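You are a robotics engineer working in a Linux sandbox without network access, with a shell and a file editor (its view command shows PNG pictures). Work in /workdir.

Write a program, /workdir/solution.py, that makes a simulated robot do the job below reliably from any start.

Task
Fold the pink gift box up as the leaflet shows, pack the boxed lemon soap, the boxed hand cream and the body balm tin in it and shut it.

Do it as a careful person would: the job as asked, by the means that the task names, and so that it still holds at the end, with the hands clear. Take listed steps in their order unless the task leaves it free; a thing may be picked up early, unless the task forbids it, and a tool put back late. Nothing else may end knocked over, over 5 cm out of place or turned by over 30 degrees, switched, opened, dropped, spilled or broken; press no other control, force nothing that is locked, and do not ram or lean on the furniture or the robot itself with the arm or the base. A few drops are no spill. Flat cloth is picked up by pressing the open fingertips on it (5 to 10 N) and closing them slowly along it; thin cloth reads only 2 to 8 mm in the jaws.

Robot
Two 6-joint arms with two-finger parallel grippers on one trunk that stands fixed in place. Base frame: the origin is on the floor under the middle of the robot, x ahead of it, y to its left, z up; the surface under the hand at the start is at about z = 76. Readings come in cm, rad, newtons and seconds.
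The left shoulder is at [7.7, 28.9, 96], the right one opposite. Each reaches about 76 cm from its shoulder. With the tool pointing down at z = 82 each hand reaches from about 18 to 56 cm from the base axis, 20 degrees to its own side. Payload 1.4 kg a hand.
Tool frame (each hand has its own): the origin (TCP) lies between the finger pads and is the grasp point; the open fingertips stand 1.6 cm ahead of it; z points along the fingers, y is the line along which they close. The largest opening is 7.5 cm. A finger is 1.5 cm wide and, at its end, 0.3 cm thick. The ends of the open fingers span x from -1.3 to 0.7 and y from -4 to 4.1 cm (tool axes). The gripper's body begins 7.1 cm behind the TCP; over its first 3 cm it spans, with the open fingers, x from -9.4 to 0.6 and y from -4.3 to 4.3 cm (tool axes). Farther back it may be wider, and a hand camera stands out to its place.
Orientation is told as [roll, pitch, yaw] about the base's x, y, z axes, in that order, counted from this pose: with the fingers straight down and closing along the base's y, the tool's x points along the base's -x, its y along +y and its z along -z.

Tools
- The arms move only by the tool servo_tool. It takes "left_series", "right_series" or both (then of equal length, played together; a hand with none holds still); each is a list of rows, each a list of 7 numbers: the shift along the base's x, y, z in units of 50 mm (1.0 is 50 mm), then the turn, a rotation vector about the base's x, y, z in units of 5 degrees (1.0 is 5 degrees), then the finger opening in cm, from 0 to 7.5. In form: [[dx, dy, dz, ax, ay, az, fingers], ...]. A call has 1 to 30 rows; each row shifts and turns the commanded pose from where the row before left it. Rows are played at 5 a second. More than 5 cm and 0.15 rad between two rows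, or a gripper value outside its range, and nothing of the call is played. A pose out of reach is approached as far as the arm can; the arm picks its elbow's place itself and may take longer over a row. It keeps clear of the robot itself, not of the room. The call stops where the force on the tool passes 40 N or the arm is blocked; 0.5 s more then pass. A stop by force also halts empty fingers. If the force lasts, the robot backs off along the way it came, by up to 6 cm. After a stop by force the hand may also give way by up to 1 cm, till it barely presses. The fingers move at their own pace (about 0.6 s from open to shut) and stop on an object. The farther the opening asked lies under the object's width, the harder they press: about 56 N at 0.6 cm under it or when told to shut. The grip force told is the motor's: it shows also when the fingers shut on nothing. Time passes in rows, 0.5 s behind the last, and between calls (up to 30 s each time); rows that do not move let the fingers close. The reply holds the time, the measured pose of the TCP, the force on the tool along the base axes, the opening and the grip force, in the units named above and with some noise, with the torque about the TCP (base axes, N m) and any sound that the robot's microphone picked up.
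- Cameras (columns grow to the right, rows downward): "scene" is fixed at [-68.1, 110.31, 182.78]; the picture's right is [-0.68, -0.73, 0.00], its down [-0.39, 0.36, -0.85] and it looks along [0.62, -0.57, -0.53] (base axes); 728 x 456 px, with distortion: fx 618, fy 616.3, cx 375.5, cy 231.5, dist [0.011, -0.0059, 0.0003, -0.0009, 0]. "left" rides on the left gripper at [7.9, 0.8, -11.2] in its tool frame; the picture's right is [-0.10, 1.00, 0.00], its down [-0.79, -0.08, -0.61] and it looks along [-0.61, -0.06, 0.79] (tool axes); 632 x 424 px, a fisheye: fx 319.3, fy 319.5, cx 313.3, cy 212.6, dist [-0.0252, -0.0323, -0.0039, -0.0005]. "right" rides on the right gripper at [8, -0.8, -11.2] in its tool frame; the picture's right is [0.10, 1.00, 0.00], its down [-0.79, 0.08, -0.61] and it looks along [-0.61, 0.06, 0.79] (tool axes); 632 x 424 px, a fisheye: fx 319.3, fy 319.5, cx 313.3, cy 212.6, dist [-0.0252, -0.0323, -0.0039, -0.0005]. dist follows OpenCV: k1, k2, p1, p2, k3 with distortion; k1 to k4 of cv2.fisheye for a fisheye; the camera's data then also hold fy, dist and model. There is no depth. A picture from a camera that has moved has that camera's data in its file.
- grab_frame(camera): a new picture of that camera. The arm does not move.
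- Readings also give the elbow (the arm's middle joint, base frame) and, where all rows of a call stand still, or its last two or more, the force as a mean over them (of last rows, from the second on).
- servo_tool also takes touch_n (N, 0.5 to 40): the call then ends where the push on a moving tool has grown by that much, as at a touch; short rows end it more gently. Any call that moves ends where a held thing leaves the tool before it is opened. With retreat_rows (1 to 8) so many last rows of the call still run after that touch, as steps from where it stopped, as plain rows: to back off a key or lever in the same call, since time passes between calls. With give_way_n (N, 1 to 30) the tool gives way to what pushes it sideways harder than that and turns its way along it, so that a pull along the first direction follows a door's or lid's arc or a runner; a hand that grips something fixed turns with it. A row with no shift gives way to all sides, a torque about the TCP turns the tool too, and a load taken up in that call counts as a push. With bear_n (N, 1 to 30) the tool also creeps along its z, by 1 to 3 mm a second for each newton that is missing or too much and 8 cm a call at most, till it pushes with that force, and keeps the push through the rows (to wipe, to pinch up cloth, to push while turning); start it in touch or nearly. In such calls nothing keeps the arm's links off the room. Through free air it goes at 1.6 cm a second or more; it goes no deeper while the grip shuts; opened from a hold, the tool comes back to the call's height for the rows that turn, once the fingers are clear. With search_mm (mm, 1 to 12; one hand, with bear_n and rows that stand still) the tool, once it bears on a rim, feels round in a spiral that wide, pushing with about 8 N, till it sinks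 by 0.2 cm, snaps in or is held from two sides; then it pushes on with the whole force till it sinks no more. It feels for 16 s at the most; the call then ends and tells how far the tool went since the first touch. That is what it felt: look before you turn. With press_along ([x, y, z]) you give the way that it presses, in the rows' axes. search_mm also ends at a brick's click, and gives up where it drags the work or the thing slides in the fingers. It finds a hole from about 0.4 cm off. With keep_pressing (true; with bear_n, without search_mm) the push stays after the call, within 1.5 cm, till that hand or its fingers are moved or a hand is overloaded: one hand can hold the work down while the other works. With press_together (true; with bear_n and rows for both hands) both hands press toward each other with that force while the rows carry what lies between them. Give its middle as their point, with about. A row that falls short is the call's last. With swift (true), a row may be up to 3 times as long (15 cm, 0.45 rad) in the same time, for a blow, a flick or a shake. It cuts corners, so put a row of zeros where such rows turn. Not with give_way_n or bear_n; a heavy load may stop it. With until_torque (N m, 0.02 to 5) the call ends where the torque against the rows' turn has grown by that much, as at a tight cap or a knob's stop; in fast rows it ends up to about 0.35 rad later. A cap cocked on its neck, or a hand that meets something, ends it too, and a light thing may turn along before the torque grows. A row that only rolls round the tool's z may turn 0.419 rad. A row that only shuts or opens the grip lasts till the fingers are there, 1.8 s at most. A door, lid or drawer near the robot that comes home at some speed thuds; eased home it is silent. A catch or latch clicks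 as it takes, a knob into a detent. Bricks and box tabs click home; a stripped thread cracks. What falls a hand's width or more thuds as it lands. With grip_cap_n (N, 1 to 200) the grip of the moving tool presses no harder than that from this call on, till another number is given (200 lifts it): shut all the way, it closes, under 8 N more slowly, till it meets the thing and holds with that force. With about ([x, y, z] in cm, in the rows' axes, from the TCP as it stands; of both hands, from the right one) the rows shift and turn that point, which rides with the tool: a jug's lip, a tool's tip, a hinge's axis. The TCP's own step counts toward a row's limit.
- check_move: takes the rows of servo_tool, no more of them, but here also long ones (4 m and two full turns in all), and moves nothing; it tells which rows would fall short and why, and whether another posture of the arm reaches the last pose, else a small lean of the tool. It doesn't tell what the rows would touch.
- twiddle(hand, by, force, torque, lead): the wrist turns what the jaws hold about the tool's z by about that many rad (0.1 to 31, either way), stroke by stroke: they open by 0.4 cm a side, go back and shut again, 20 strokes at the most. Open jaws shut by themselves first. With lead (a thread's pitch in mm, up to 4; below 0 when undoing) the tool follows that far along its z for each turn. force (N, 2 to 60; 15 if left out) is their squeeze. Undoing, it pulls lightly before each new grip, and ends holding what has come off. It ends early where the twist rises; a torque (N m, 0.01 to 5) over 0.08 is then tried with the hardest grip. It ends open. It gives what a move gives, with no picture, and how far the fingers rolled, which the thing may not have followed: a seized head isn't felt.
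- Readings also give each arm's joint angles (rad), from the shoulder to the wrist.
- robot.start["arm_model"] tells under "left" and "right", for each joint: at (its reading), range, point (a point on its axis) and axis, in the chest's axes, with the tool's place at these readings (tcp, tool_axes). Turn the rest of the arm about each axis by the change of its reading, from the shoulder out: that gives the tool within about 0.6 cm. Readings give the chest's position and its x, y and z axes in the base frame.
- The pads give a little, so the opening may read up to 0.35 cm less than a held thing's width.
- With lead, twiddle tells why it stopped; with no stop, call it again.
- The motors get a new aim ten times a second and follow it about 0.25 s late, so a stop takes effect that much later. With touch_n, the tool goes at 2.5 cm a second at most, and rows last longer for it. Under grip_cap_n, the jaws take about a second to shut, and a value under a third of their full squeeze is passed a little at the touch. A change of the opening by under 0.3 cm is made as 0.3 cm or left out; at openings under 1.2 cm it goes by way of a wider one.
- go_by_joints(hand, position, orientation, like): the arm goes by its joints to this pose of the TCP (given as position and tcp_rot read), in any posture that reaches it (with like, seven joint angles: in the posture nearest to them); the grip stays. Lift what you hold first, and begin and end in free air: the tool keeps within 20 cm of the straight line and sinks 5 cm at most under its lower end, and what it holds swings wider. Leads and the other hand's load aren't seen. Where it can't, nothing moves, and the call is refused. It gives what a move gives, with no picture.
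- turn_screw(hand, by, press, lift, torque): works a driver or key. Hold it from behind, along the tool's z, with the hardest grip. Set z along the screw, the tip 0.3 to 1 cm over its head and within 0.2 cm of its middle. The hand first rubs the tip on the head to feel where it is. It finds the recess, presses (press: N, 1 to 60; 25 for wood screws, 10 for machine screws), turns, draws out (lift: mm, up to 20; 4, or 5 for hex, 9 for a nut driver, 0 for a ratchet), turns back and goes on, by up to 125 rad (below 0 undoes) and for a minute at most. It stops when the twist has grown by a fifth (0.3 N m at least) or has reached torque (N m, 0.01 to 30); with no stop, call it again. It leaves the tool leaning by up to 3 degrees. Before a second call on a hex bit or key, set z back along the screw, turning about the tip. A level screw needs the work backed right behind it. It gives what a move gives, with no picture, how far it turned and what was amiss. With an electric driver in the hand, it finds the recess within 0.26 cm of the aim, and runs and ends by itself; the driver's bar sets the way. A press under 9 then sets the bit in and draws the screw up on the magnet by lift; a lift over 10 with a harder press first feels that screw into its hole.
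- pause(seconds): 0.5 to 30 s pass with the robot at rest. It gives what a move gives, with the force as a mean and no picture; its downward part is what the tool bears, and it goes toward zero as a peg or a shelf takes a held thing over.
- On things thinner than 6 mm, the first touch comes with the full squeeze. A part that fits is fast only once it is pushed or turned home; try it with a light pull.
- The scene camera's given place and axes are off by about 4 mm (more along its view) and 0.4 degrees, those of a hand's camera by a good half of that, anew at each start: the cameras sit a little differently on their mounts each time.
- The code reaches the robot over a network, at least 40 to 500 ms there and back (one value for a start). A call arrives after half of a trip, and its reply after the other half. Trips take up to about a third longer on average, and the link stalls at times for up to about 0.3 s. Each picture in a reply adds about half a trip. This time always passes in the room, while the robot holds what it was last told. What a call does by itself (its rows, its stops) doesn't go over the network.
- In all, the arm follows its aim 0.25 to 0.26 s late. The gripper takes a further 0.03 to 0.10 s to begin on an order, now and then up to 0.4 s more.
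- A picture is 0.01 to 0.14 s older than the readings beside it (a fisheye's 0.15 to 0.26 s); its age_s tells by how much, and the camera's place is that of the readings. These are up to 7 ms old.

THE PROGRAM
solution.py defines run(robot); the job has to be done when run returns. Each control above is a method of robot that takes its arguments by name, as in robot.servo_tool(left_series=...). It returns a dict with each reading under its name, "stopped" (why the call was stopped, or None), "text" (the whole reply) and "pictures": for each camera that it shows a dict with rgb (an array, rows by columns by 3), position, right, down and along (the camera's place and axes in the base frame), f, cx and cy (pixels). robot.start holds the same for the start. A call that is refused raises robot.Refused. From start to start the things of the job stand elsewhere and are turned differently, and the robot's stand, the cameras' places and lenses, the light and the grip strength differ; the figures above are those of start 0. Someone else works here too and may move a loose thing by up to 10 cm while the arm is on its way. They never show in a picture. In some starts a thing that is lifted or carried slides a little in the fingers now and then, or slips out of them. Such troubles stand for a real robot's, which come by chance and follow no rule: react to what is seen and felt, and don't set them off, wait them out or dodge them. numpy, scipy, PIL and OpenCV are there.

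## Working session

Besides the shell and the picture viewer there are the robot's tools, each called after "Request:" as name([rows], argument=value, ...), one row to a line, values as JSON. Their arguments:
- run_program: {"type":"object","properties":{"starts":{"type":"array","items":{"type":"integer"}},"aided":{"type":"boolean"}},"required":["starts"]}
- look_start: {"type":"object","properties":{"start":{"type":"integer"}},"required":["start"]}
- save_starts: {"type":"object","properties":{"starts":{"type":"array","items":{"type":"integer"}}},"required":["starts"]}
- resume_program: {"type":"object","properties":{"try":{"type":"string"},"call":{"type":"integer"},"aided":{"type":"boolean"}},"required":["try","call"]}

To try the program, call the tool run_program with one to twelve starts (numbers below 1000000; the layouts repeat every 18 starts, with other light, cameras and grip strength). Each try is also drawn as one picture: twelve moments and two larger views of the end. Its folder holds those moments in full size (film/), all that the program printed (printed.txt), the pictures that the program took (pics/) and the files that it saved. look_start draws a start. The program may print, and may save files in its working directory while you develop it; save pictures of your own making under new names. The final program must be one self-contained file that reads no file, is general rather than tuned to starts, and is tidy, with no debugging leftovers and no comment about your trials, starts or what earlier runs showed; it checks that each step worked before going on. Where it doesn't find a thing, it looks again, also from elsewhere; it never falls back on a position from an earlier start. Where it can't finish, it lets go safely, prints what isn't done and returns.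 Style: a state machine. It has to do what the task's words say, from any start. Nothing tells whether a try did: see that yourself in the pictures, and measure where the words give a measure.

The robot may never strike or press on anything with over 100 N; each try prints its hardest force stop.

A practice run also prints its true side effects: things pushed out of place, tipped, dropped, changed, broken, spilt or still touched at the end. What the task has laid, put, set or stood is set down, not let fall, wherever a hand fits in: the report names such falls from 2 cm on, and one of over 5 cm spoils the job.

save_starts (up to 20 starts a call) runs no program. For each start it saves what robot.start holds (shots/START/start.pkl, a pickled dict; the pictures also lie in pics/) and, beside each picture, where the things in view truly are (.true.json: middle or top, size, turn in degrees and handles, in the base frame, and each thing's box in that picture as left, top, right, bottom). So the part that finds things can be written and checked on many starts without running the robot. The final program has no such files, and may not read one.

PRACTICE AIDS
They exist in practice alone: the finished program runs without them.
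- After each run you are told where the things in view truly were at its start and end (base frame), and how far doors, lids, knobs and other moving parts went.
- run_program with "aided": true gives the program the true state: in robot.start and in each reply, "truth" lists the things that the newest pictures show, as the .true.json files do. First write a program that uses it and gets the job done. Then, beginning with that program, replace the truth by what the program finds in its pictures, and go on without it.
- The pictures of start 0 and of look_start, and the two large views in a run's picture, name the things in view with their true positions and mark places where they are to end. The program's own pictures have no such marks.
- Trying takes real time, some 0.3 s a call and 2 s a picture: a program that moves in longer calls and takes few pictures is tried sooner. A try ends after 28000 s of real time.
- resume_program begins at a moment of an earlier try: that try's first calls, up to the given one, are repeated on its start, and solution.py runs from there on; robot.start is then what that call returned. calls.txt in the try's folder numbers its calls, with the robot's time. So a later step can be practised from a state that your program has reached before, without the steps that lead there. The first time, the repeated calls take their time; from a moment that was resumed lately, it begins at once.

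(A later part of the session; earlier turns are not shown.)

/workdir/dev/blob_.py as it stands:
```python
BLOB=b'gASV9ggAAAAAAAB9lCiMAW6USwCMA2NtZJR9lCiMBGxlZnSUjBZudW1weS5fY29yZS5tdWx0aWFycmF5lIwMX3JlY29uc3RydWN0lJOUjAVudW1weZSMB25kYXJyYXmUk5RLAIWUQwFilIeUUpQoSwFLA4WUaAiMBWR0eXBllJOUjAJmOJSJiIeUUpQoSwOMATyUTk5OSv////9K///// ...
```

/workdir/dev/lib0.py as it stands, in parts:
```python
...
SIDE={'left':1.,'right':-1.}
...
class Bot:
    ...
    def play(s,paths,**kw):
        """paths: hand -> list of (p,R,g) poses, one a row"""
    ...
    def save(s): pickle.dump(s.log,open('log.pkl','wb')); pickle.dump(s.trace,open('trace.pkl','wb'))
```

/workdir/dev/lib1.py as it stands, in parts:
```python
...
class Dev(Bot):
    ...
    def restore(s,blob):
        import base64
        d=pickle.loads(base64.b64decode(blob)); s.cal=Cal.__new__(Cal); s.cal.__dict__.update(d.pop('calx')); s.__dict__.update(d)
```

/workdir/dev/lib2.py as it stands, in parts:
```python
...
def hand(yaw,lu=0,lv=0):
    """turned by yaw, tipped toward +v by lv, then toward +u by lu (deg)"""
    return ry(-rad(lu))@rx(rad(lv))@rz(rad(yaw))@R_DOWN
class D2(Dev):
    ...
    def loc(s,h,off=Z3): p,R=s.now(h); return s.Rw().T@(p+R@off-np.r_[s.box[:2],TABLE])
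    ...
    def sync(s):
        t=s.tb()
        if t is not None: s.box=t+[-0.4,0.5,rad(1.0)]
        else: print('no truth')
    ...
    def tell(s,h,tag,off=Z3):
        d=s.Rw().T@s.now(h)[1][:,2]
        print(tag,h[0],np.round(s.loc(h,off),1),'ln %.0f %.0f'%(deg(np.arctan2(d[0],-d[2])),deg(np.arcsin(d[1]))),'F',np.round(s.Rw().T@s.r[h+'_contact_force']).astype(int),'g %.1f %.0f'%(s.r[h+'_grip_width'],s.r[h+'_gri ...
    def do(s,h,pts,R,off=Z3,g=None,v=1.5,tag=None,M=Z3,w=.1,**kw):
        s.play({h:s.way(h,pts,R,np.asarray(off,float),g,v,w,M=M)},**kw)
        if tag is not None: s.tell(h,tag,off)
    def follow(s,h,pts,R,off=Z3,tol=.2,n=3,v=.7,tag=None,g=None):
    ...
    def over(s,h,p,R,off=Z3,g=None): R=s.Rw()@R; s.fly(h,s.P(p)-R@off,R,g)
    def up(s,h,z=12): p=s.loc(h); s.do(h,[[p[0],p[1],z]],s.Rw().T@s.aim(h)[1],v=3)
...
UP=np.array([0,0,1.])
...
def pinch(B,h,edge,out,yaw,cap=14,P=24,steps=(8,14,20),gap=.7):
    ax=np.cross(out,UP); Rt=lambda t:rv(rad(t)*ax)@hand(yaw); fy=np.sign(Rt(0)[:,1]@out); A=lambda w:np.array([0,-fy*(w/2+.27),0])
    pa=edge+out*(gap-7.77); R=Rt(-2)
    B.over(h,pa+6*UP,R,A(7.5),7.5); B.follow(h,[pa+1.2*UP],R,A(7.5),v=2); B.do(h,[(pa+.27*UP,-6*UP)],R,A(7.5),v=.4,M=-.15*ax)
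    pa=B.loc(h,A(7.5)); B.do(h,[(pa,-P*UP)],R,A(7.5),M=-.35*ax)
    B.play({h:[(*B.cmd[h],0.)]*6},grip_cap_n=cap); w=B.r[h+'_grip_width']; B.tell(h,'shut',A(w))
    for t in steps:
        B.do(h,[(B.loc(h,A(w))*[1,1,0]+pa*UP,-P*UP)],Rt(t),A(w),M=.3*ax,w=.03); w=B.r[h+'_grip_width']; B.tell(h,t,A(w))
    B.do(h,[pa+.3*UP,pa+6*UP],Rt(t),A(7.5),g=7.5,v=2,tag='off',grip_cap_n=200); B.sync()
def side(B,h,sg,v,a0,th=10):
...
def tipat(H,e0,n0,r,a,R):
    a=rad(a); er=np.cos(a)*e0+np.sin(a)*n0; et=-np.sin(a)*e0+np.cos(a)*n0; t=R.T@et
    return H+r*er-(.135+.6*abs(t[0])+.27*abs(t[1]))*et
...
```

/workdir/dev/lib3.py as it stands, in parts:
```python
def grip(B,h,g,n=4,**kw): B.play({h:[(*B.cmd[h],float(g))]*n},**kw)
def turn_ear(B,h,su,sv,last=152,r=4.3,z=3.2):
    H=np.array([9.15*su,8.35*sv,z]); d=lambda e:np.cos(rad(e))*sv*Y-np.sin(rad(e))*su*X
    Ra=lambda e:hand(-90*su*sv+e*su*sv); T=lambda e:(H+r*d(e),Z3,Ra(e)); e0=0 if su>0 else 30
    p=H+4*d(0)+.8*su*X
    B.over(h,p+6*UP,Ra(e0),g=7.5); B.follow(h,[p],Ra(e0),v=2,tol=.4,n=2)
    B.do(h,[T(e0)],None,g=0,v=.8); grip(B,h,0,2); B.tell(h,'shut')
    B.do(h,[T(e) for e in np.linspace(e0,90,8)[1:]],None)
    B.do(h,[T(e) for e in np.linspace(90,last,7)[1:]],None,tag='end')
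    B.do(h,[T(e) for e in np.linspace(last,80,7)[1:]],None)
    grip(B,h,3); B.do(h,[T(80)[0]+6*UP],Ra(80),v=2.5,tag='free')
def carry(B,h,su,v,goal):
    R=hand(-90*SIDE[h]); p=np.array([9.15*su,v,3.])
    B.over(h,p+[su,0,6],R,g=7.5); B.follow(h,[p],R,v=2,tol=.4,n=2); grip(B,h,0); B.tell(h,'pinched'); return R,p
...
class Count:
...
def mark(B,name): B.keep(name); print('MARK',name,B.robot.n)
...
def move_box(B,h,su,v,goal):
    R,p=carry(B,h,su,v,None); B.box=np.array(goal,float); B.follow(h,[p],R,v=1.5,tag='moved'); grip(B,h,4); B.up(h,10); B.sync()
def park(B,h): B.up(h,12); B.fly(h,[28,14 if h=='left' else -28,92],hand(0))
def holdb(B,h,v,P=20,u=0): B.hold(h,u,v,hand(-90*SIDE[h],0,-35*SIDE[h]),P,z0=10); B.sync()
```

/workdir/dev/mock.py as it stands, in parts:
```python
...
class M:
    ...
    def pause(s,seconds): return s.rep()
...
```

```bash
cd /workdir/dev; cat > e19.py <<'E'
def run(robot):
    B=D2(Count(robot,180)); B.restore(BLOB); h='left'; su=-1; sd=1
    B.up('left'); B.sync(); B.tell('right','r'); park(B,'left'); holdb(B,'right',-4,u=2)
    R=hand(-90,15,-20); H=np.array([-9.15,4,.13]); T=lambda a,r=4:tipat(H,su*X,UP,r,a,R)
    p=T(52,4.2)*[1,1,0]+su*X; B.over(h,p+8*UP,R,g=0); B.do(h,[p+2.5*UP],R,tag='start')
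    def rel(a0): B.do(h,[T(k) for k in np.linspace(a0,66,6)],R,v=.15,tag='slow')
    for dw in (0,20,0):
        B.follow(h,[T(k) for k in (70,100,120,135)],R,n=0); B.do(h,[(T(143),[6,-2,-20])],R,tag='press',v=.5)
        if dw: B.r=B.robot.pause(seconds=dw); B.tell(h,'dwell')
        B.do(h,[(T(138),[4,-1,-5])],R); rel(130)
    B.r=B.robot.pause(seconds=30); B.tell(h,'wait')
    B.follow(h,[T(80),T(100)],R,n=1,tag='100'); B.do(h,[T(65)],R,v=3,tag='fast')
    B.follow(h,[T(80),T(100)],R,n=1); rel(95)
    B.up(h); R,p=carry(B,h,-1,2,None); B.play({h:[(*B.cmd[h],g) for g in (.6,.6,1.,1.,1.4,1.4,1.8,1.8,2.2,2.2,2.6,3)]}); B.tell(h,'slow open')
E
python3 blob.py 22; ./mk.sh lib0.py lib1.py lib2.py lib3.py blob_.py e19.py && python3 mock.py
```

```text
built
mock ok 42 calls
```

Request:
resume_program(try="022_start5", call=180, aided=true)

```text
start 5: the program ran to its end; ended at 521 s after 44 calls; force stops 0; side effects: gb box is still touched; picture: runs/036_start5/film.png
truly, at the start (base frame, cm): pink gift box middle [35.7, -5.3, 76.1], turned -178.0 degrees; boxed lemon soap middle [58.9, 0.0, 78.3], turned -98.0 degrees; pink gift box inside top [35.7, -5.4, 76.3], turned -178.0 degrees; boxed hand cream middle [56.5, -13.8, 78.3], turned -98.0 degrees; body balm tin middle [54.4, -26.2, 78.2], turned -100.0 degrees; pink gift box right front ear middle [23.5, 5.5, 76.1], turned to -0.0 degrees (shut 90.0, open 0.0); pink gift box back wall middle [36.2, -16.5, 76.1], turned to -0.0 degrees (shut 90.0, open 0.0); pink gift box lid middle [36.6, -27.2, 76.1], turned to 0.0 degrees (shut 90.0, open 0.0); pink gift box front wall middle [35.2, 6.0, 76.1], turned to -0.0 degrees (shut 90.0, open 0.0); pink gift box wall top middle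 [35.1, 8.8, 76.1], turned to -0.0 degrees (shut 90.0, open 0.0); pink gift box right side middle [24.0, -5.8, 76.1], turned to 0.0 degrees (shut 90.0, open 0.0); pink gift box right lid wing middle [26.0, -28.0, 76.1], turned to 0.0 degrees (shut 90.0, open 0.0); pink gift box right back ear middle [24.5, -16.9, 76.1], turned to 0.0 degrees (shut 90.0, open 0.0); pink gift box inner wall middle [35.0, 11.7, 76.1], turned to -0.0 degrees (shut 90.0, open 0.0); pink gift box left lid wing middle [47.3, -27.0, 76.1], turned to 0.0 degrees (shut 90.0, open 0.0); pink gift box left back ear middle [47.9, -15.9, 76.1], turned to 0.0 degrees (shut 90.0, open 0.0)
truly, at the end (base frame, cm): pink gift box middle [38.2, -5.8, 76.1], turned 174.0 degrees; boxed lemon soap middle [58.9, 0.0, 78.3], turned -98.0 degrees; pink gift box inside top [38.2, -5.9, 76.3], turned 174.0 degrees; boxed hand cream middle [56.5, -13.8, 78.3], turned -98.0 degrees; body balm tin middle [54.4, -26.2, 78.2], turned -100.0 degrees; pink gift box back wall middle [37.1, -16.9, 76.2], turned to 0.3 degrees (shut 90.0, open 0.0); pink gift box right side middle [29.3, -4.9, 78.7], turned to 94.6 degrees (shut 90.0, open 0.0); pink gift box left side middle [47.6, -6.7, 78.7], turned to 84.4 degrees (shut 90.0, open 0.0); pink gift box left back ear middle [46.6, -17.8, 78.7], turned to -2.2 degrees (shut 90.0, open 0.0); pink gift box right front ear middle [28.5, 5.8, 78.8], turned to -39.4 degrees (shut 90.0, open 0.0); pink gift box right back ear middle [26.5, -15.2, 78.8], turned to -39.4 degrees (shut 90.0, open 0.0); pink gift box lid middle [36.1, -27.6, 76.2], turned to -0.3 degrees (shut 90.0, open 0.0); pink gift box front wall middle [39.3, 5.4, 76.2], turned to 0.0 degrees (shut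 90.0, open 0.0); gift board middle [56.8, -12.4, 76.5], turned -100.0 degrees; pink gift box left front ear middle [48.8, 4.5, 78.7], turned to -2.4 degrees (shut 90.0, open 0.0); pink gift box wall top middle [39.6, 8.3, 76.2], turned to -0.0 degrees (shut 90.0, open 0.0)
truly, parts that move: pink gift box right front ear turns from 90 (shut) to 0 (open) degrees: -0 at the start, -70.2 to 0.3 on the way, -39.4 at the end; pink gift box back wall turns from 90 (shut) to 0 (open) degrees: -0 at the start, -0 to 0.3 on the way, 0.3 at the end; pink gift box lid turns from 90 (shut) to 0 (open) degrees: 0 at the start, -0.3 to 0 on the way, -0.3 at the end; pink gift box front wall turns from 90 (shut) to 0 (open) degrees: -0 at the start, -0 to 0.1 on the way, 0 at the end; pink gift box wall top turns from 90 (shut) to 0 (open) degrees: -0 at the start, -0 to -0 on the way, -0 at the end; pink gift box right side turns from 90 (shut) to 0 (open) degrees: 0 at the start, 0 to 158.3 on the way, 94.6 at the end; pink gift box right lid wing turns from 90 (shut) to 0 (open) degrees: 0 at the start, 0 to 0 on the way, 0 at the end; pink gift box right back ear turns from 90 (shut) to 0 (open) degrees: 0 at the start, -70.2 to 0 on the way, -39.4 at the end
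r r [12.6 -3.7 11.1] ln -2 29 F [-1  0 -2] g 0.0 44 Fbe=-2 Ffe=-3 Fs=84 Ns=60 |38.2,-5.8,174,t0
start l [-12.7   4.    2.8] ln 16 -20 F [-1  1  0] g 0.0 44 Fbe=-2 Fs=84 Ns=60 |38.1,-5.8,174,t0
press l [-6.8  4.   2.6] ln 14 -20 F [-5  1 17] g 0.0 44 Fbe=-2 Fs=84 Nbe=-12 Nfe=-12 Ns=142 |38.2,-5.8,174,t0
slow l [-11.    4.3   3.2] ln 14 -19 F [0 0 0] g 0.0 44 Fbe=-2 Fs=84 Nbe=-6 Nfe=-6 Ns=78 |38.2,-5.8,174,t0
press l [-6.5  3.8  2.7] ln 15 -21 F [-6  1 18] g 0.0 44 Fbe=-2 Fs=84 Nbe=-18 Nfe=-18 Ns=144 |38.2,-5.8,174,t0
dwell l [-6.   3.8  1.9] ln 15 -21 F [-4 -1 11] g 0.0 43 Fbe=-2 Ffe=-2 Fs=84 Nbe=-70 Nfe=-70 Ns=158 |38.2,-5.8,174,t0
slow l [-11.    4.3   3.2] ln 14 -19 F [ 3 -1  0] g 0.0 44 Fbe=-2 Fs=84 Nbe=-39 Nfe=-39 Ns=95 |38.2,-5.8,174,t0
press l [-6.3  3.9  2. ] ln 14 -20 F [-3  0 13] g 0.0 44 Fbe=-2 Fs=84 Nbe=-57 Nfe=-57 Ns=154 |38.2,-5.8,174,t0
slow l [-11.1   4.1   3.2] ln 14 -19 F [ 2 -2 -1] g 0.0 44 Fbe=-2 Fs=84 Nbe=-39 Nfe=-39 Ns=95 |38.2,-5.8,174,t0
wait l [-11.1   4.2   3.2] ln 14 -19 F [ 1 -1  0] g 0.0 44 Fbe=-2 Fs=84 Nbe=-39 Nfe=-39 Ns=95 |38.2,-5.8,174,t0
1002 l [-8.8  3.8  4.6] ln 15 -21 F [-1 -1  0] g 0.0 44 Fbe=-2 Fs=84 Nbe=-39 Nfe=-39 Ns=97 |38.2,-5.8,174,t0
fast l [-11.1   4.3   3.2] ln 14 -19 F [ 1 -1  0] g 0.0 43 Fbe=-2 Fs=84 Nbe=-39 Nfe=-39 Ns=95 |38.2,-5.8,174,t0
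slow l [-11.    4.2   3.2] ln 14 -19 F [ 2 -1  0] g 0.0 43 Fbe=-2 Fs=84 Nbe=-39 Nfe=-39 Ns=95 |38.2,-5.8,174,t0
TEXT left hand out of reach, approached as far as the arm can: row 1 (row 1: the arm would meet the other arm; short by 1.2 cm and 0.0 rad)
STOP None
```

```bash
cd /workdir/dev
cat >> lib3.py <<'E'
def tr(B,name):
    t=[t['now'] for t in B.r['truth'] if t['name']=='pink gift box '+name]; return t[0] if t else np.nan
def overfold2(B,h,su,a0,target=151,P=21):
    sd=SIDE[h]; R=hand(-90*sd,15,-20*sd) if su<0 else hand(-20*sd,0,-10*sd); H=np.array([9.15*su,3*sd,.13]); T=lambda a,r=4.4:tipat(H,su*X,UP,r,a,R)
    p=T(a0-10,4.2)*[1,1,0]+su*X; B.over(h,p+8*UP,R,g=0); B.do(h,[p+3*UP],R)
    B.follow(h,[T(k) for k in np.linspace(a0,132,4)],R,n=0); F=np.array([-9*su,2*-sd,-P]); B.do(h,[(T(143),F)],R,tag='press',v=.5); o=[]
    for i in range(25):
        d=B.loc(h)-T(0,0)*[1,1,0]-.13*UP; a=deg(np.arctan2(d[2],d[0]*su)); t=tr(B,'right side' if su<0 else 'left side'); o.append(f'{a:.0f}/{t:.0f}/{np.hypot(d[0],d[2]):.1f}')
        if t>=target: break
        B.do(h,[(T(min(t+3,target+2)),F)],R)
    print(*o); B.do(h,[T(k) for k in np.linspace(138,70,5)],R,tag='free'); B.up(h,12)
E
cat > e20.py <<'E'
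def run(robot):
    B=D2(Count(robot,180)); B.restore(BLOB)
    B.up('left'); B.sync(); holdb(B,'left',4,16,u=-3); overfold2(B,'right',1,84); park(B,'right'); park(B,'left'); holdb(B,'right',-4,u=2)
    overfold2(B,'left',-1,60); park(B,'right'); B.sync(); move_box(B,'left',-1,2,[33,-9,np.pi]); park(B,'left'); mark(B,'s1'); holdb(B,'right',-6)
    for su in (-1,1): turn_ear(B,'left',su,1,158,4.5,3.4); B.sync()
    park(B,'left'); park(B,'right'); holdb(B,'left',6,15)
    for su in (-1,1): turn_ear(B,'right',su,-1,158,4.5,3.4); B.sync()
    park(B,'right'); park(B,'left'); B.sync(); mark(B,'s2'); B.save()
E
python3 blob.py 22; ./mk.sh lib0.py lib1.py lib2.py lib3.py blob_.py e20.py && python3 mock.py; cat e13.py e16.py
```

```text
built
REACH gap right [ 5.95 -3.    3.2 ] [9.78 0.35]
def run(robot):
    B=D2(robot); B.restore(BLOB); B.up('left'); B.fly('left',[28,14,92],R_DOWN); B.sync(); h='right'
    R,p=carry(B,h,-1,-2,None); B.box=np.array([33.5,-11,np.pi]); B.follow(h,[p],R,v=1.5,tag='moved'); grip(B,h,4); B.up(h,10); B.fly(h,[30,-28,92],hand(0)); B.sync()
    h='left'; u=-1.5
    pinch(B,h,np.array([u,19.38,0]),Y,0,steps=(10,20,28))
    pinch(B,h,np.array([u,19.3,0]),Y,0,steps=(15,28))
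    B.snap(h); B.keep(); B.save()
def run(robot):
    B=D2(robot); B.restore(BLOB); h='left'; u=-1.5; R=hand(0,0,-50)
    P=lambda f,b,F,w=None,r=3.0:rollpose(f,b,u,F,w,50,r)
    Q=lambda f,r,F:([u,8.65+r*np.cos(rad(f))+.4*np.sin(rad(f)),max(.25,.13+r*np.sin(rad(f))-.4*np.cos(rad(f)))],[0,-F[0],F[1]])
    B.do(h,[[u,16,.5],([u,14.4,.25],[0,-4,-1])],R,v=.7,tag='in')
    B.do(h,[Q(8,5.5,(5,4)),Q(20,5.2,(5,4))],R,v=.4,tag=20)
    B.do(h,[Q(35,4.6,(5,3)),Q(50,4.2,(5,3))],R,v=.5,tag=50)
    B.do(h,[Q(70,4,(6,1)),Q(86,4,(6,0))],R,v=.5,tag=86)
    B.do(h,[Q(70,4,(0,0)),Q(45,4,(0,0)),Q(30,4.5,(0,0)),[u,15,5],[u,15,8]],R,v=1,tag='free')
    B.do(h,[P(38,45,(0,0),0),P(38,45,(0,0),5)],R,v=.6,tag='open')
    B.do(h,[P(50,58,(1,0),5.2),P(65,70,(2,-1),5.4)],R,v=.6,tag=65)
    B.do(h,[P(76,82,(3,-3),5.4)],R,v=.6,tag=76)
    for b in (96,112,130,150,168):
        B.do(h,[P(85,b-8,(3,-4)),P(86,b,(3,-5))],R,v=.4,w=.06,tag=f'b{b}')
    B.snap('right')
    p=[u,8.35,2.3]; B.do(h,[(p,[0,-3,-4],hand(0),0.)],R,v=.4,w=.06); grip(B,h,0,2); B.tell(h,'shut'); B.snap('right'); B.snap(h)
    B.keep(); B.save()Traceback (most recent call last):
  File "/workdir/dev/mock.py", line 28, in <module>
    try: G['run'](m)
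         ~~~~~~~~^^^
  File "/workdir/solution.py", line 397, in run
    B.up('left'); B.sync(); holdb(B,'left',4,16,u=-3); overfold2(B,'right',1,84); park(B,'right'); park(B,'left'); holdb(B,'right',-4,u=2)
                                                       ~~~~~~~~~^^^^^^^^^^^^^^^^
  File "/workdir/solution.py", line 392, in overfold2
    B.do(h,[(T(min(t+3,target+2)),F)],R)
    ~~~~^^^^^^^^^^^^^^^^^^^^^^^^^^^^^^^^
  File "/workdir/solution.py", line 287, in do
    s.play({h:s.way(h,pts,R,np.asarray(off,float),g,v,w,M=M)},**kw)
              ~~~~~^^^^^^^^^^^^^^^^^^^^^^^^^^^^^^^^^^^^^^^^^
  File "/workdir/solution.py", line 272, in way
    n=int(np.ceil(max(np.linalg.norm(p1-p0)/v,np.linalg.norm(a)/w+np.linalg.norm(d1-d0)/0.04,1e-6)))
ValueError: cannot convert float NaN to integer
```

```bash
cd /workdir/dev; sed -i 's/return t\[0\] if t else np.nan/return t[0] if t else 148/; s/F=np.array(\[-9\*su,2\*-sd,-P\])/F=np.array([9 if su<0 else -6,2*-sd,-P])/' lib3.py; ./mk.sh lib0.py lib1.py lib2.py lib3.py blob_.py e20.py && python3 mock.py
```

```text
built
REACH right [np.float64(11.365056904186341), np.float64(-3.000249394222346), 12] [20.88 70.26 13.23 92.44 80.52  8.84] -0.06888484683724494
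REACH right [np.float64(11.35278648747478), np.float64(-3.0068025643745533), 12] [20.88 70.04 13.66 92.23 80.52  8.84] -0.0650777651566048
mock ok 135 calls!!MOCK reach 37 right [49.5  -9.76 89.71] [20.88 69.74 14.29 91.9  80.52  8.84] -0.06800434667700417
!!MOCK reach 38 right [49.5  -9.76 89.72] [20.88 69.95 13.86 92.13 80.52  8.84] -0.07191039345678307
!!MOCK reach 39 right [ 49.19 -11.72  91.36] [19.11 62.95 23.94 89.52 81.43  8.73] -0.026359245133261044
```

```bash
cd /workdir/dev; python3 - <<'E'
s=open('lib3.py').read()
s=s.replace("B.over(h,p+8*UP,R,g=0); B.do(h,[p+3*UP],R)\n    B.follow(h,[T(k) for k in np.linspace(a0,132,4)]","Ru=R if su<0 else hand(-20*sd,14,-10*sd); B.over(h,p+8*UP,Ru,g=0); B.do(h,[p+3.6*UP],R)\n    B.follow(h,[T(k) for k in np.linspace(a0,132,4)]")
s=s.replace("print(*o); B.do(h,[T(k) for k in np.linspace(138,70,5)],R,tag='free'); B.up(h,12)","print(*o); B.do(h,[T(k) for k in np.linspace(138,75,5)],R,tag='free'); B.do(h,[T(75)+6*UP],Ru)")
open('lib3.py','w').write(s)
E
./mk.sh lib0.py lib1.py lib2.py lib3.py blob_.py e20.py && python3 mock.py
```

```text
built
mock ok 135 calls
```

Request:
resume_program(try="022_start5", call=180, aided=true)

```text
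start 5: the program ran to its end; ended at 485 s after 50 calls; force stops 0; side effects: gb box is still touched; picture: runs/037_start5/film.png
truly, at the start (base frame, cm): pink gift box middle [35.7, -5.3, 76.1], turned -178.0 degrees; boxed lemon soap middle [58.9, 0.0, 78.3], turned -98.0 degrees; pink gift box inside top [35.7, -5.4, 76.3], turned -178.0 degrees; boxed hand cream middle [56.5, -13.8, 78.3], turned -98.0 degrees; body balm tin middle [54.4, -26.2, 78.2], turned -100.0 degrees; pink gift box right front ear middle [23.5, 5.5, 76.1], turned to -0.0 degrees (shut 90.0, open 0.0); pink gift box back wall middle [36.2, -16.5, 76.1], turned to -0.0 degrees (shut 90.0, open 0.0); pink gift box lid middle [36.6, -27.2, 76.1], turned to 0.0 degrees (shut 90.0, open 0.0); pink gift box front wall middle [35.2, 6.0, 76.1], turned to -0.0 degrees (shut 90.0, open 0.0); pink gift box wall top middle [35.1, 8.8, 76.1], turned to -0.0 degrees (shut 90.0, open 0.0); pink gift box right side middle [24.0, -5.8, 76.1], turned to 0.0 degrees (shut 90.0, open 0.0); pink gift box right lid wing middle [26.0, -28.0, 76.1], turned to 0.0 degrees (shut 90.0, open 0.0); pink gift box right back ear middle [24.5, -16.9, 76.1], turned to 0.0 degrees (shut 90.0, open 0.0); pink gift box inner wall middle [35.0, 11.7, 76.1], turned to -0.0 degrees (shut 90.0, open 0.0); pink gift box left lid wing middle [47.3, -27.0, 76.1], turned to 0.0 degrees (shut 90.0, open 0.0); pink gift box left back ear middle [47.9, -15.9, 76.1], turned to 0.0 degrees (shut 90.0, open 0.0)
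truly, at the end (base frame, cm): pink gift box middle [33.5, -9.3, 76.1], turned 180.0 degrees; boxed lemon soap middle [58.9, 0.0, 78.3], turned -98.0 degrees; pink gift box inside top [33.5, -9.5, 76.3], turned 180.0 degrees; boxed hand cream middle [56.5, -13.8, 78.3], turned -98.0 degrees; body balm tin middle [54.4, -26.2, 78.2], turned -100.0 degrees; pink gift box back wall middle [33.4, -20.6, 76.1], turned to 0.2 degrees (shut 90.0, open 0.0); pink gift box right front ear middle [22.5, 1.5, 78.5], turned to -34.7 degrees (shut 90.0, open 0.0); pink gift box right side middle [24.1, -9.3, 78.7], turned to 84.3 degrees (shut 90.0, open 0.0); pink gift box front wall middle [33.6, 1.9, 76.2], turned to 0.0 degrees (shut 90.0, open 0.0); pink gift box wall top middle [33.6, 4.8, 76.2], turned to -0.0 degrees (shut 90.0, open 0.0); pink gift box right back ear middle [22.4, -19.9, 78.5], turned to -34.8 degrees (shut 90.0, open 0.0); pink gift box left back ear middle [44.3, -20.0, 78.7], turned to -37.0 degrees (shut 90.0, open 0.0); pink gift box left side middle [42.7, -9.4, 78.7], turned to 89.4 degrees (shut 90.0, open 0.0); pink gift box inner wall middle [33.6, 7.6, 76.2], turned to -0.0 degrees (shut 90.0, open 0.0); pink gift box lid middle [33.4, -31.3, 76.2], turned to -0.2 degrees (shut 90.0, open 0.0); pink gift box left front ear middle [44.5, 1.3, 78.7], turned to -36.8 degrees (shut 90.0, open 0.0)
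truly, parts that move: pink gift box right front ear turns from 90 (shut) to 0 (open) degrees: -0 at the start, -68.4 to 0.3 on the way, -34.7 at the end; pink gift box back wall turns from 90 (shut) to 0 (open) degrees: -0 at the start, -0 to 0.2 on the way, 0.2 at the end; pink gift box lid turns from 90 (shut) to 0 (open) degrees: 0 at the start, -0.2 to 0 on the way, -0.2 at the end; pink gift box front wall turns from 90 (shut) to 0 (open) degrees: -0 at the start, -0 to 0.1 on the way, 0 at the end; pink gift box wall top turns from 90 (shut) to 0 (open) degrees: -0 at the start, -0 to -0 on the way, -0 at the end; pink gift box right side turns from 90 (shut) to 0 (open) degrees: 0 at the start, 0 to 159 on the way, 84.3 at the end; pink gift box right lid wing turns from 90 (shut) to 0 (open) degrees: 0 at the start, 0 to 0.2 on the way, 0.2 at the end; pink gift box right back ear turns from 90 (shut) to 0 (open) degrees: 0 at the start, -68.4 to 0 on the way, -34.8 at the end
press r [ 5.5 -2.9  3. ] ln -1 10 F [ 6 -1 19] g 0.0 44 Fbe=-25 Ffe=-25 Fs=147 Ns=60 |38.2,-5.8,174,t0
142/147/4.7 155/161/4.5
free r [10.9 -2.8  4.5] ln 0 10 F [-4 -2  0] g 0.0 44 Fbe=-37 Ffe=-37 Fs=90 Ns=60 |38.2,-5.8,174,t0
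press l [-6.3  3.1  2.8] ln 14 -20 F [-10   1  20] g 0.0 44 Fbe=-37 Fs=90 Nbe=-16 Nfe=-16 Ns=143 |37.9,-5.5,175,t0
137/143/3.9 142/148/3.9 152/159/3.8
free l [-10.4   3.4   3.8] ln 14 -19 F [ 1 -2 -1] g 0.0 44 Fbe=-37 Fs=90 Nbe=-35 Nfe=-35 Ns=85 |37.9,-5.5,175,t0
pinched l [-9.1  2.2  2.7] ln -0 0 F [ 0 -2  2] g 0.2 57 Fs=90 Nbe=-35 Nfe=-35 Ns=90 |37.3,-5.8,175,t0
moved2 l [-9.1  2.   3. ] ln 0 0 F [0 0 0] g 0.2 57 Ffe=-37 Fs=89 Nbe=-35 Nfe=-35 Ns=89 |33.5,-9.3,180,t0
MARK s1 222
shut l [-6.7 12.5  3.4] ln 0 -0 F [-1  1  1] g 0.0 40 Fbe=-37 Ffe=-37 Fs=89 Nbe=-35 Nfe=-35 Ns=84 |33.5,-9.3,180,t0
TEXT left hand out of reach, approached as far as the arm can: row 11 (row 11: the arm would meet the other arm; short by 0.5 cm and 0.105 rad)
STOP None
```

```bash
cd /workdir/dev; cat > e21.py <<'E'
def run(robot):
    B=D2(Count(robot,180)); B.restore(BLOB); h='left'; su=-1; sd=1
    B.up('left'); B.sync(); park(B,'left'); holdb(B,'right',-4,u=2)
    R=hand(-90,15,-20); H=np.array([-9.15,4,.13]); T=lambda a,r=4.2:tipat(H,su*X,UP,r,a,R)
    p=T(52,4.2)*[1,1,0]+su*X; B.over(h,p+8*UP,R,g=0); B.do(h,[p+2.5*UP],R)
    for a,dw in ((100,0),(100,10),(100,30),(100,120),(100,300),(125,0),(125,10),(125,30),(125,120)):
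        B.follow(h,[T(k) for k in np.linspace(70,a,3)],R,n=2); t0=tr(B,'right side')
        while dw>0: B.r=B.robot.pause(seconds=min(dw,30)); dw-=30
        t1=tr(B,'right side'); B.do(h,[T(k) for k in np.linspace(a-10,52,5)],R,v=.5); print(a,dw,t0,t1,tr(B,'right side'),B.r['time'])
E
./mk.sh lib0.py lib1.py lib2.py lib3.py blob_.py e21.py && python3 mock.py
```

```text
built
mock ok 43 calls
```

Request:
resume_program(try="022_start5", call=180, aided=true)

```text
start 5: the program ran to its end; ended at 1122 s after 83 calls; force stops 0; side effects: gb box is still touched; picture: runs/038_start5/film.png
truly, at the start (base frame, cm): pink gift box middle [35.7, -5.3, 76.1], turned -178.0 degrees; boxed lemon soap middle [58.9, 0.0, 78.3], turned -98.0 degrees; pink gift box inside top [35.7, -5.4, 76.3], turned -178.0 degrees; boxed hand cream middle [56.5, -13.8, 78.3], turned -98.0 degrees; body balm tin middle [54.4, -26.2, 78.2], turned -100.0 degrees; pink gift box right front ear middle [23.5, 5.5, 76.1], turned to -0.0 degrees (shut 90.0, open 0.0); pink gift box back wall middle [36.2, -16.5, 76.1], turned to -0.0 degrees (shut 90.0, open 0.0); pink gift box lid middle [36.6, -27.2, 76.1], turned to 0.0 degrees (shut 90.0, open 0.0); pink gift box front wall middle [35.2, 6.0, 76.1], turned to -0.0 degrees (shut 90.0, open 0.0); pink gift box wall top middle [35.1, 8.8, 76.1], turned to -0.0 degrees (shut 90.0, open 0.0); pink gift box right side middle [24.0, -5.8, 76.1], turned to 0.0 degrees (shut 90.0, open 0.0); pink gift box right lid wing middle [26.0, -28.0, 76.1], turned to 0.0 degrees (shut 90.0, open 0.0); pink gift box right back ear middle [24.5, -16.9, 76.1], turned to 0.0 degrees (shut 90.0, open 0.0); pink gift box inner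 wall middle [35.0, 11.7, 76.1], turned to -0.0 degrees (shut 90.0, open 0.0); pink gift box left lid wing middle [47.3, -27.0, 76.1], turned to 0.0 degrees (shut 90.0, open 0.0); pink gift box left back ear middle [47.9, -15.9, 76.1], turned to 0.0 degrees (shut 90.0, open 0.0)
truly, at the end (base frame, cm): pink gift box middle [39.0, -5.6, 76.1], turned 173.0 degrees; boxed lemon soap middle [58.9, 0.0, 78.3], turned -98.0 degrees; pink gift box inside top [39.0, -5.8, 76.3], turned 173.0 degrees; boxed hand cream middle [56.5, -13.8, 78.3], turned -98.0 degrees; body balm tin middle [54.4, -26.2, 78.2], turned -100.0 degrees; pink gift box right side middle [28.9, -4.4, 78.5], turned to 66.5 degrees (shut 90.0, open 0.0); pink gift box back wall middle [37.7, -16.8, 76.2], turned to 0.2 degrees (shut 90.0, open 0.0); pink gift box right front ear middle [30.2, 6.7, 78.5], turned to 0.1 degrees (shut 90.0, open 0.0); pink gift box left side middle [48.4, -6.7, 78.7], turned to 83.9 degrees (shut 90.0, open 0.0); pink gift box left back ear middle [47.1, -17.8, 78.7], turned to -1.7 degrees (shut 90.0, open 0.0); pink gift box right back ear middle [27.6, -15.5, 78.5], turned to 0.0 degrees (shut 90.0, open 0.0); pink gift box front wall middle [40.3, 5.5, 76.2], turned to -0.0 degrees (shut 90.0, open 0.0); pink gift box lid middle [36.4, -27.4, 76.2], turned to -0.2 degrees (shut 90.0, open 0.0); pink gift box wall top middle [40.7, 8.4, 76.2], turned to -0.0 degrees (shut 90.0, open 0.0); gift board middle [56.8, -12.4, 76.5], turned -100.0 degrees; pink gift box left front ear middle [49.8, 4.4, 78.7], turned to -1.9 degrees (shut 90.0, open 0.0)
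truly, parts that move: pink gift box right front ear turns from 90 (shut) to 0 (open) degrees: -0 at the start, -0 to 0.3 on the way, 0.1 at the end; pink gift box back wall turns from 90 (shut) to 0 (open) degrees: -0 at the start, -0 to 0.3 on the way, 0.2 at the end; pink gift box lid turns from 90 (shut) to 0 (open) degrees: 0 at the start, -0.3 to 0 on the way, -0.2 at the end; pink gift box front wall turns from 90 (shut) to 0 (open) degrees: -0 at the start, -0 to 0.1 on the way, -0 at the end; pink gift box wall top turns from 90 (shut) to 0 (open) degrees: -0 at the start, -0.1 to -0 on the way, -0 at the end; pink gift box right side turns from 90 (shut) to 0 (open) degrees: 0 at the start, 0 to 113.9 on the way, 66.5 at the end; pink gift box right lid wing turns from 90 (shut) to 0 (open) degrees: 0 at the start, 0 to 0 on the way, 0 at the end; pink gift box right back ear turns from 90 (shut) to 0 (open) degrees: 0 at the start, 0 to 0 on the way, 0 at the end
100 0 96.0 96.0 60.2 410.3
100 -20 97.7 97.7 60.2 429.7
100 0 96.2 96.3 60.2 469.1
100 0 93.3 93.4 60.2 600.9
100 0 90.7 90.9 60.2 917.8
125 0 111.5 111.5 61.8 927.9
125 -20 110.7 112.2 64.6 948.4
125 0 111.5 112.4 65.0 989.0
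125 0 111.3 113.9 66.5 1122.2
```

```bash
cd /workdir
cut -c1-150 runs/026_start5/printed.txt; cat dev/e15.py; cut -c1-170 runs/030_start5/printed.txt
```

```text
pinched r [-8.9 -2.2  3. ] ln 1 0 F [1 0 1] g 0.2 57 Fbe=78 Ffe=61 Fs=85 Nbe=78 Nfe=78 Ns=89 |34.6,-3.5,-178,t0
moved3 r [-9.2 -2.1  3. ] ln -0 0 F [ 0 -1  1] g 0.2 57 Fbe=78 Ffe=61 Fs=85 Nbe=78 Nfe=78 Ns=90 |33.8,-11.4,179,t0
shut l [-1.4 12.9  0.4] ln -1 -3 F [-2 -1 24] g 6.1 12 Ffe=62 Fs=85 Nbe=78 Nfe=78 Ns=76 |33.8,-11.0,179,t0
10 l [-1.5 12.9  0.4] ln -1 9 F [ 0  0 23] g 6.0 9 Fbe=78 Ffe=62 Fs=85 Nbe=78 Nfe=78 Ns=76 iw=7 wt=8 |33.8,-11.0,179,t0
20 l [-1.4 13.9  0.4] ln -1 21 F [ 0  1 23] g 5.2 10 Fbe=78 Ffe=62 Fs=85 Nbe=78 Nfe=78 Ns=76 iw=14 wt=12 |33.8,-11.0,179,t0
28 l [-1.5 14.   0.5] ln -1 27 F [-2  1 24] g 5.1 8 Fbe=78 Ffe=58 Fs=85 Nbe=78 Nfe=78 Ns=76 iw=20 wt=12 |33.8,-11.0,179,t0
off l [-1.1 13.2  5.6] ln -1 29 F [-1  2  0] g 7.5 0 Fbe=78 Ffe=61 Nbe=78 Nfe=77 Ns=76 iw=4 |33.8,-11.1,179,t0
shut l [-1.3 12.9  0.4] ln -1 -3 F [-2  0 24] g 6.1 12 Ffe=61 Fs=85 Nbe=78 Nfe=77 Ns=76 iw=4 |33.8,-10.6,179,t0
15 l [-1.5 12.8  0.4] ln -1 14 F [-1 -1 24] g 6.0 12 Ffe=61 Fs=85 Nbe=78 Nfe=77 Ns=76 iw=17 wt=9 |33.8,-10.6,179,t0
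28 l [-1.5 13.9  0.5] ln -1 29 F [-3  2 24] g 5.0 15 Ffe=57 Fs=86 Nbe=78 Nfe=77 Ns=76 iw=31 wt=9 |33.8,-10.6,179,t0
off l [-1.2 13.3  5.5] ln -1 29 F [-1  2 -1] g 7.5 0 Fbe=78 Ffe=61 Nbe=78 Nfe=77 Ns=76 iw=10 |33.8,-10.7,179,t0
def run(robot):
    B=D2(robot); B.restore(BLOB); h='left'; u=-1.5; R=hand(0,0,-50); Rh=hand(90,0,36)
    B.over(h,[u,22,5],R,g=0); B.hold('right',0,10.3,Rh,22,z0=10); B.sync()
    B.follow(h,[[u,20.5,.45]],R,v=2)
    B.do(h,[([u,19.2,.25],[0,-1,-1]),([u,18,.25],[0,-3,-1])],R,v=.5,tag='under')
    P=lambda f,b,F,w=None,r=3.2:rollpose(f,b,u,F,w,50,r)
    B.do(h,[P(2,30,(3,4),0,3.7),P(3,50,(4,4),0,3.5)],R,v=.6,tag=50)
    B.do(h,[P(3,70,(6,3),0),P(3,90,(7,0),0)],R,v=.8,tag=90)
    B.do(h,[P(3,115,(7,-3),0)],R,v=.8,tag=115)
    B.do(h,[P(0,90,(0,0),0),P(0,60,(0,0),0),P(0,35,(0,0),0)],R,v=.8,tag='free')
    B.do('right',[[0,10.3,1.2],[0,-1.5,1.2]],Rh,v=2.5); B.hold('right',0,-1.5,Rh,22,z0=0); B.sync(); B.tell('right','held')
    B.keep(); B.save()
    B.do(h,[P(5,70,(3,1),0),P(25,80,(3.5,0),0),P(45,80,(3.5,-1),0)],R,v=.8,tag=45)
    B.do(h,[P(60,80,(3,-2),0)],R,v=.8,tag=60); B.do(h,[P(60,80,(3,-2),5)],R,v=.4,tag='open')
    B.do(h,[P(72,85,(3,-3),5.5)],R,v=.6,tag=72)
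    for b in (92,110,130,150,168):
        B.do(h,[P(86,b-9,(3,-4)),P(86,b,(3,-5))],R,v=.4,w=.06,tag=f'b{b}')
    B.snap('right')
    p=[u,8.35,2.3]; B.do(h,[(p,[0,-3,-4],hand(0),0.)],R,v=.4,w=.06); grip(B,h,0,2); B.tell(h,'shut'); B.snap('right'); B.snap(h)
    B.keep('end'); B.save()
under l [-1.4 18.5  0.2] ln -1 -50 F [-1  3  0] g 0.0 44 Fbe=78 Ffe=61 Fs=85 Nbe=78 Nfe=77 Ns=76 iw=11 wt=1 |33.8,-10.7,179,t0
50 l [-1.4 16.5  4. ] ln -2 -53 F [ 1  4 -2] g 0.0 43 Fbe=78 Ffe=61 Fs=85 Nbe=78 Nfe=77 Ns=76 fw=8 iw=31 wt=17 |33.8,-10.7,179,t0
90 l [-1.4 13.7  4.5] ln -2 -52 F [ 1  4 -2] g 0.0 44 Fbe=78 Ffe=61 Fs=85 Nbe=78 Nfe=77 Ns=76 fw=2 iw=34 wt=55 |33.8,-10.7,179,t0
115 l [-1.4 12.6  4.1] ln -1 -51 F [-2  3  1] g 0.0 44 Fbe=78 Ffe=61 Fs=85 Nbe=78 Nfe=77 Ns=76 iw=34 wt=72 |33.8,-10.7,179,t0
free l [-1.  17.3  2.3] ln 0 -50 F [ 0 -1  0] g 0.0 44 Fbe=78 Ffe=61 Fs=85 Nbe=78 Nfe=77 Ns=76 iw=16 wt=35 |33.8,-10.7,179,t0
held r [-0.2 -1.7  0.4] ln -1 34 F [-1 -2 26] g 0.0 43 Fbe=78 Ffe=61 Fs=85 Nbe=78 Nfe=77 Ns=76 iw=16 wt=35 |33.8,-10.8,179,t0
45 l [-1.7 10.5  6.8] ln -2 -51 F [ 0  0 -1] g 0.0 44 Fbe=77 Ffe=61 Fs=85 Nbe=78 Nfe=77 Ns=76 iw=14 wt=35 |33.8,-10.8,179,t0
60 l [-1.6  8.9  7.1] ln -1 -50 F [-1  1  0] g 0.0 44 Fbe=77 Ffe=61 Fs=85 Nbe=78 Nfe=77 Ns=76 iw=14 wt=35 |33.8,-10.8,179,t0
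open l [-1.2 10.1  5.6] ln -0 -50 F [ 0 -1  1] g 5.0 0 Fbe=77 Ffe=61 Fs=85 Nbe=78 Nfe=77 Ns=76 iw=14 wt=35 |33.8,-10.8,179,t0
72 l [-1.6  9.1  4.4] ln -0 -49 F [-1  1  2] g 5.5 0 Fbe=77 Ffe=61 Fs=85 Nbe=78 Nfe=77 Ns=76 iw=14 wt=35 |33.8,-10.8,179,t0
b92 l [-1.8  8.   2.8] ln -0 -43 F [-1  0  0] g 5.2 0 Fbe=77 Ffe=61 Fs=85 Nbe=78 Nfe=77 Ns=76 iw=14 wt=35 |33.8,-10.8,179,t0
b110 l [-1.6  7.6  2.7] ln -0 -34 F [-1  0  0] g 4.6 0 Fbe=77 Ffe=61 Fs=85 Nbe=78 Nfe=77 Ns=76 iw=14 wt=35 |33.8,-10.8,179,t0
b130 l [-1.4  7.4  2.4] ln -0 -24 F [-3  3  1] g 3.5 0 Fbe=77 Ffe=61 Fs=85 Nbe=78 Nfe=77 Ns=76 iw=14 wt=35 |33.8,-10.8,179,t0
b150 l [-1.2  7.1  1.9] ln 0 -13 F [-1  2  0] g 2.5 0 Fbe=77 Ffe=61 Fs=85 Nbe=78 Nfe=77 Ns=76 iw=14 wt=35 |33.8,-10.8,179,t0
b168 l [-0.9  6.7  1.6] ln 1 -4 F [0 2 1] g 1.6 0 Fbe=77 Ffe=61 Fs=85 Nbe=78 Nfe=77 Ns=76 iw=14 wt=35 |33.8,-10.8,179,t0
shut l [-0.9  6.8  1.6] ln 1 -3 F [-1  1  0] g 0.0 44 Fbe=77 Ffe=61 Fs=85 Nbe=78 Nfe=77 Ns=76 iw=14 wt=35 |33.8,-10.8,179,t0
```

```bash
cd /workdir/dev; python3 - <<'E'
s=open('lib3.py').read()
s=s.replace("def turn_ear(B,h,su,sv,last=152,r=4.3,z=3.2):","def wait(B,t): B.r=B.robot.pause(seconds=t)\ndef turn_ear(B,h,su,sv,last=152,r=4.3,z=3.2):")
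s=s.replace("None,tag='end')\n","None,tag='end'); wait(B,2)\n")
s+='''def overfold3(B,h,su,a0,P=15):
    sd=SIDE[h]; R=hand(-90*sd,15,-20*sd) if su<0 else hand(-20*sd,0,-10*sd); H=np.array([9.15*su,3*sd,.13]); T=lambda a,r=4.4:tipat(H,su*X,UP,r,a,R)
    p=T(a0-10,4.2)*[1,1,0]+su*X; Ru=R if su<0 else hand(-20*sd,14,-10*sd); B.over(h,p+8*UP,Ru,g=0); B.do(h,[p+3*UP],R)
    B.follow(h,[T(k) for k in np.linspace(a0,132,4)],R,n=0); F=np.array([6 if su<0 else -5,2*-sd,-P]); B.do(h,[(T(143),F)],R,tag='press',v=.5); wait(B,6); B.tell(h,'dwell')
    B.do(h,[T(k) for k in np.linspace(138,75,5)],R,tag='free'); B.do(h,[T(75)+6*UP],Ru)
'''
open('lib3.py','w').write(s)
s=open('lib2.py').read()
s=s.replace("    B.do(h,[pa+.3*UP,pa+6*UP],Rt(t)","    B.r=B.robot.pause(seconds=3)\n    B.do(h,[pa+.3*UP,pa+6*UP],Rt(t)")
open('lib2.py','w').write(s)
E
cat > e22.py <<'E'
def run(robot):
    B=D2(Count(robot,180)); B.restore(BLOB)
    B.up('left'); B.sync(); park(B,'left'); holdb(B,'right',-4,u=2)
    overfold3(B,'left',-1,60); park(B,'right'); B.sync(); move_box(B,'left',-1,2,[33,-10,np.pi]); park(B,'left'); holdb(B,'right',-11); mark(B,'s1')
    for su in (-1,1): turn_ear(B,'left',su,1,142,4.5,3.4); B.sync()
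    park(B,'left'); park(B,'right'); holdb(B,'left',12,15)
    for su in (-1,1): turn_ear(B,'right',su,-1,142,4.5,3.4); B.sync()
    park(B,'right'); park(B,'left'); B.sync(); mark(B,'s2'); h='left'; u=-1.5
    pinch(B,h,np.array([u,19.38,0]),Y,0,cap=11,steps=(14,28))
    pinch(B,h,np.array([u,19.3,0]),Y,0,cap=11,steps=(15,28)); mark(B,'s3'); B.save()
E
./mk.sh lib0.py lib1.py lib2.py lib3.py blob_.py e22.py && python3 mock.py
```

```text
built
mock ok 88 calls
```

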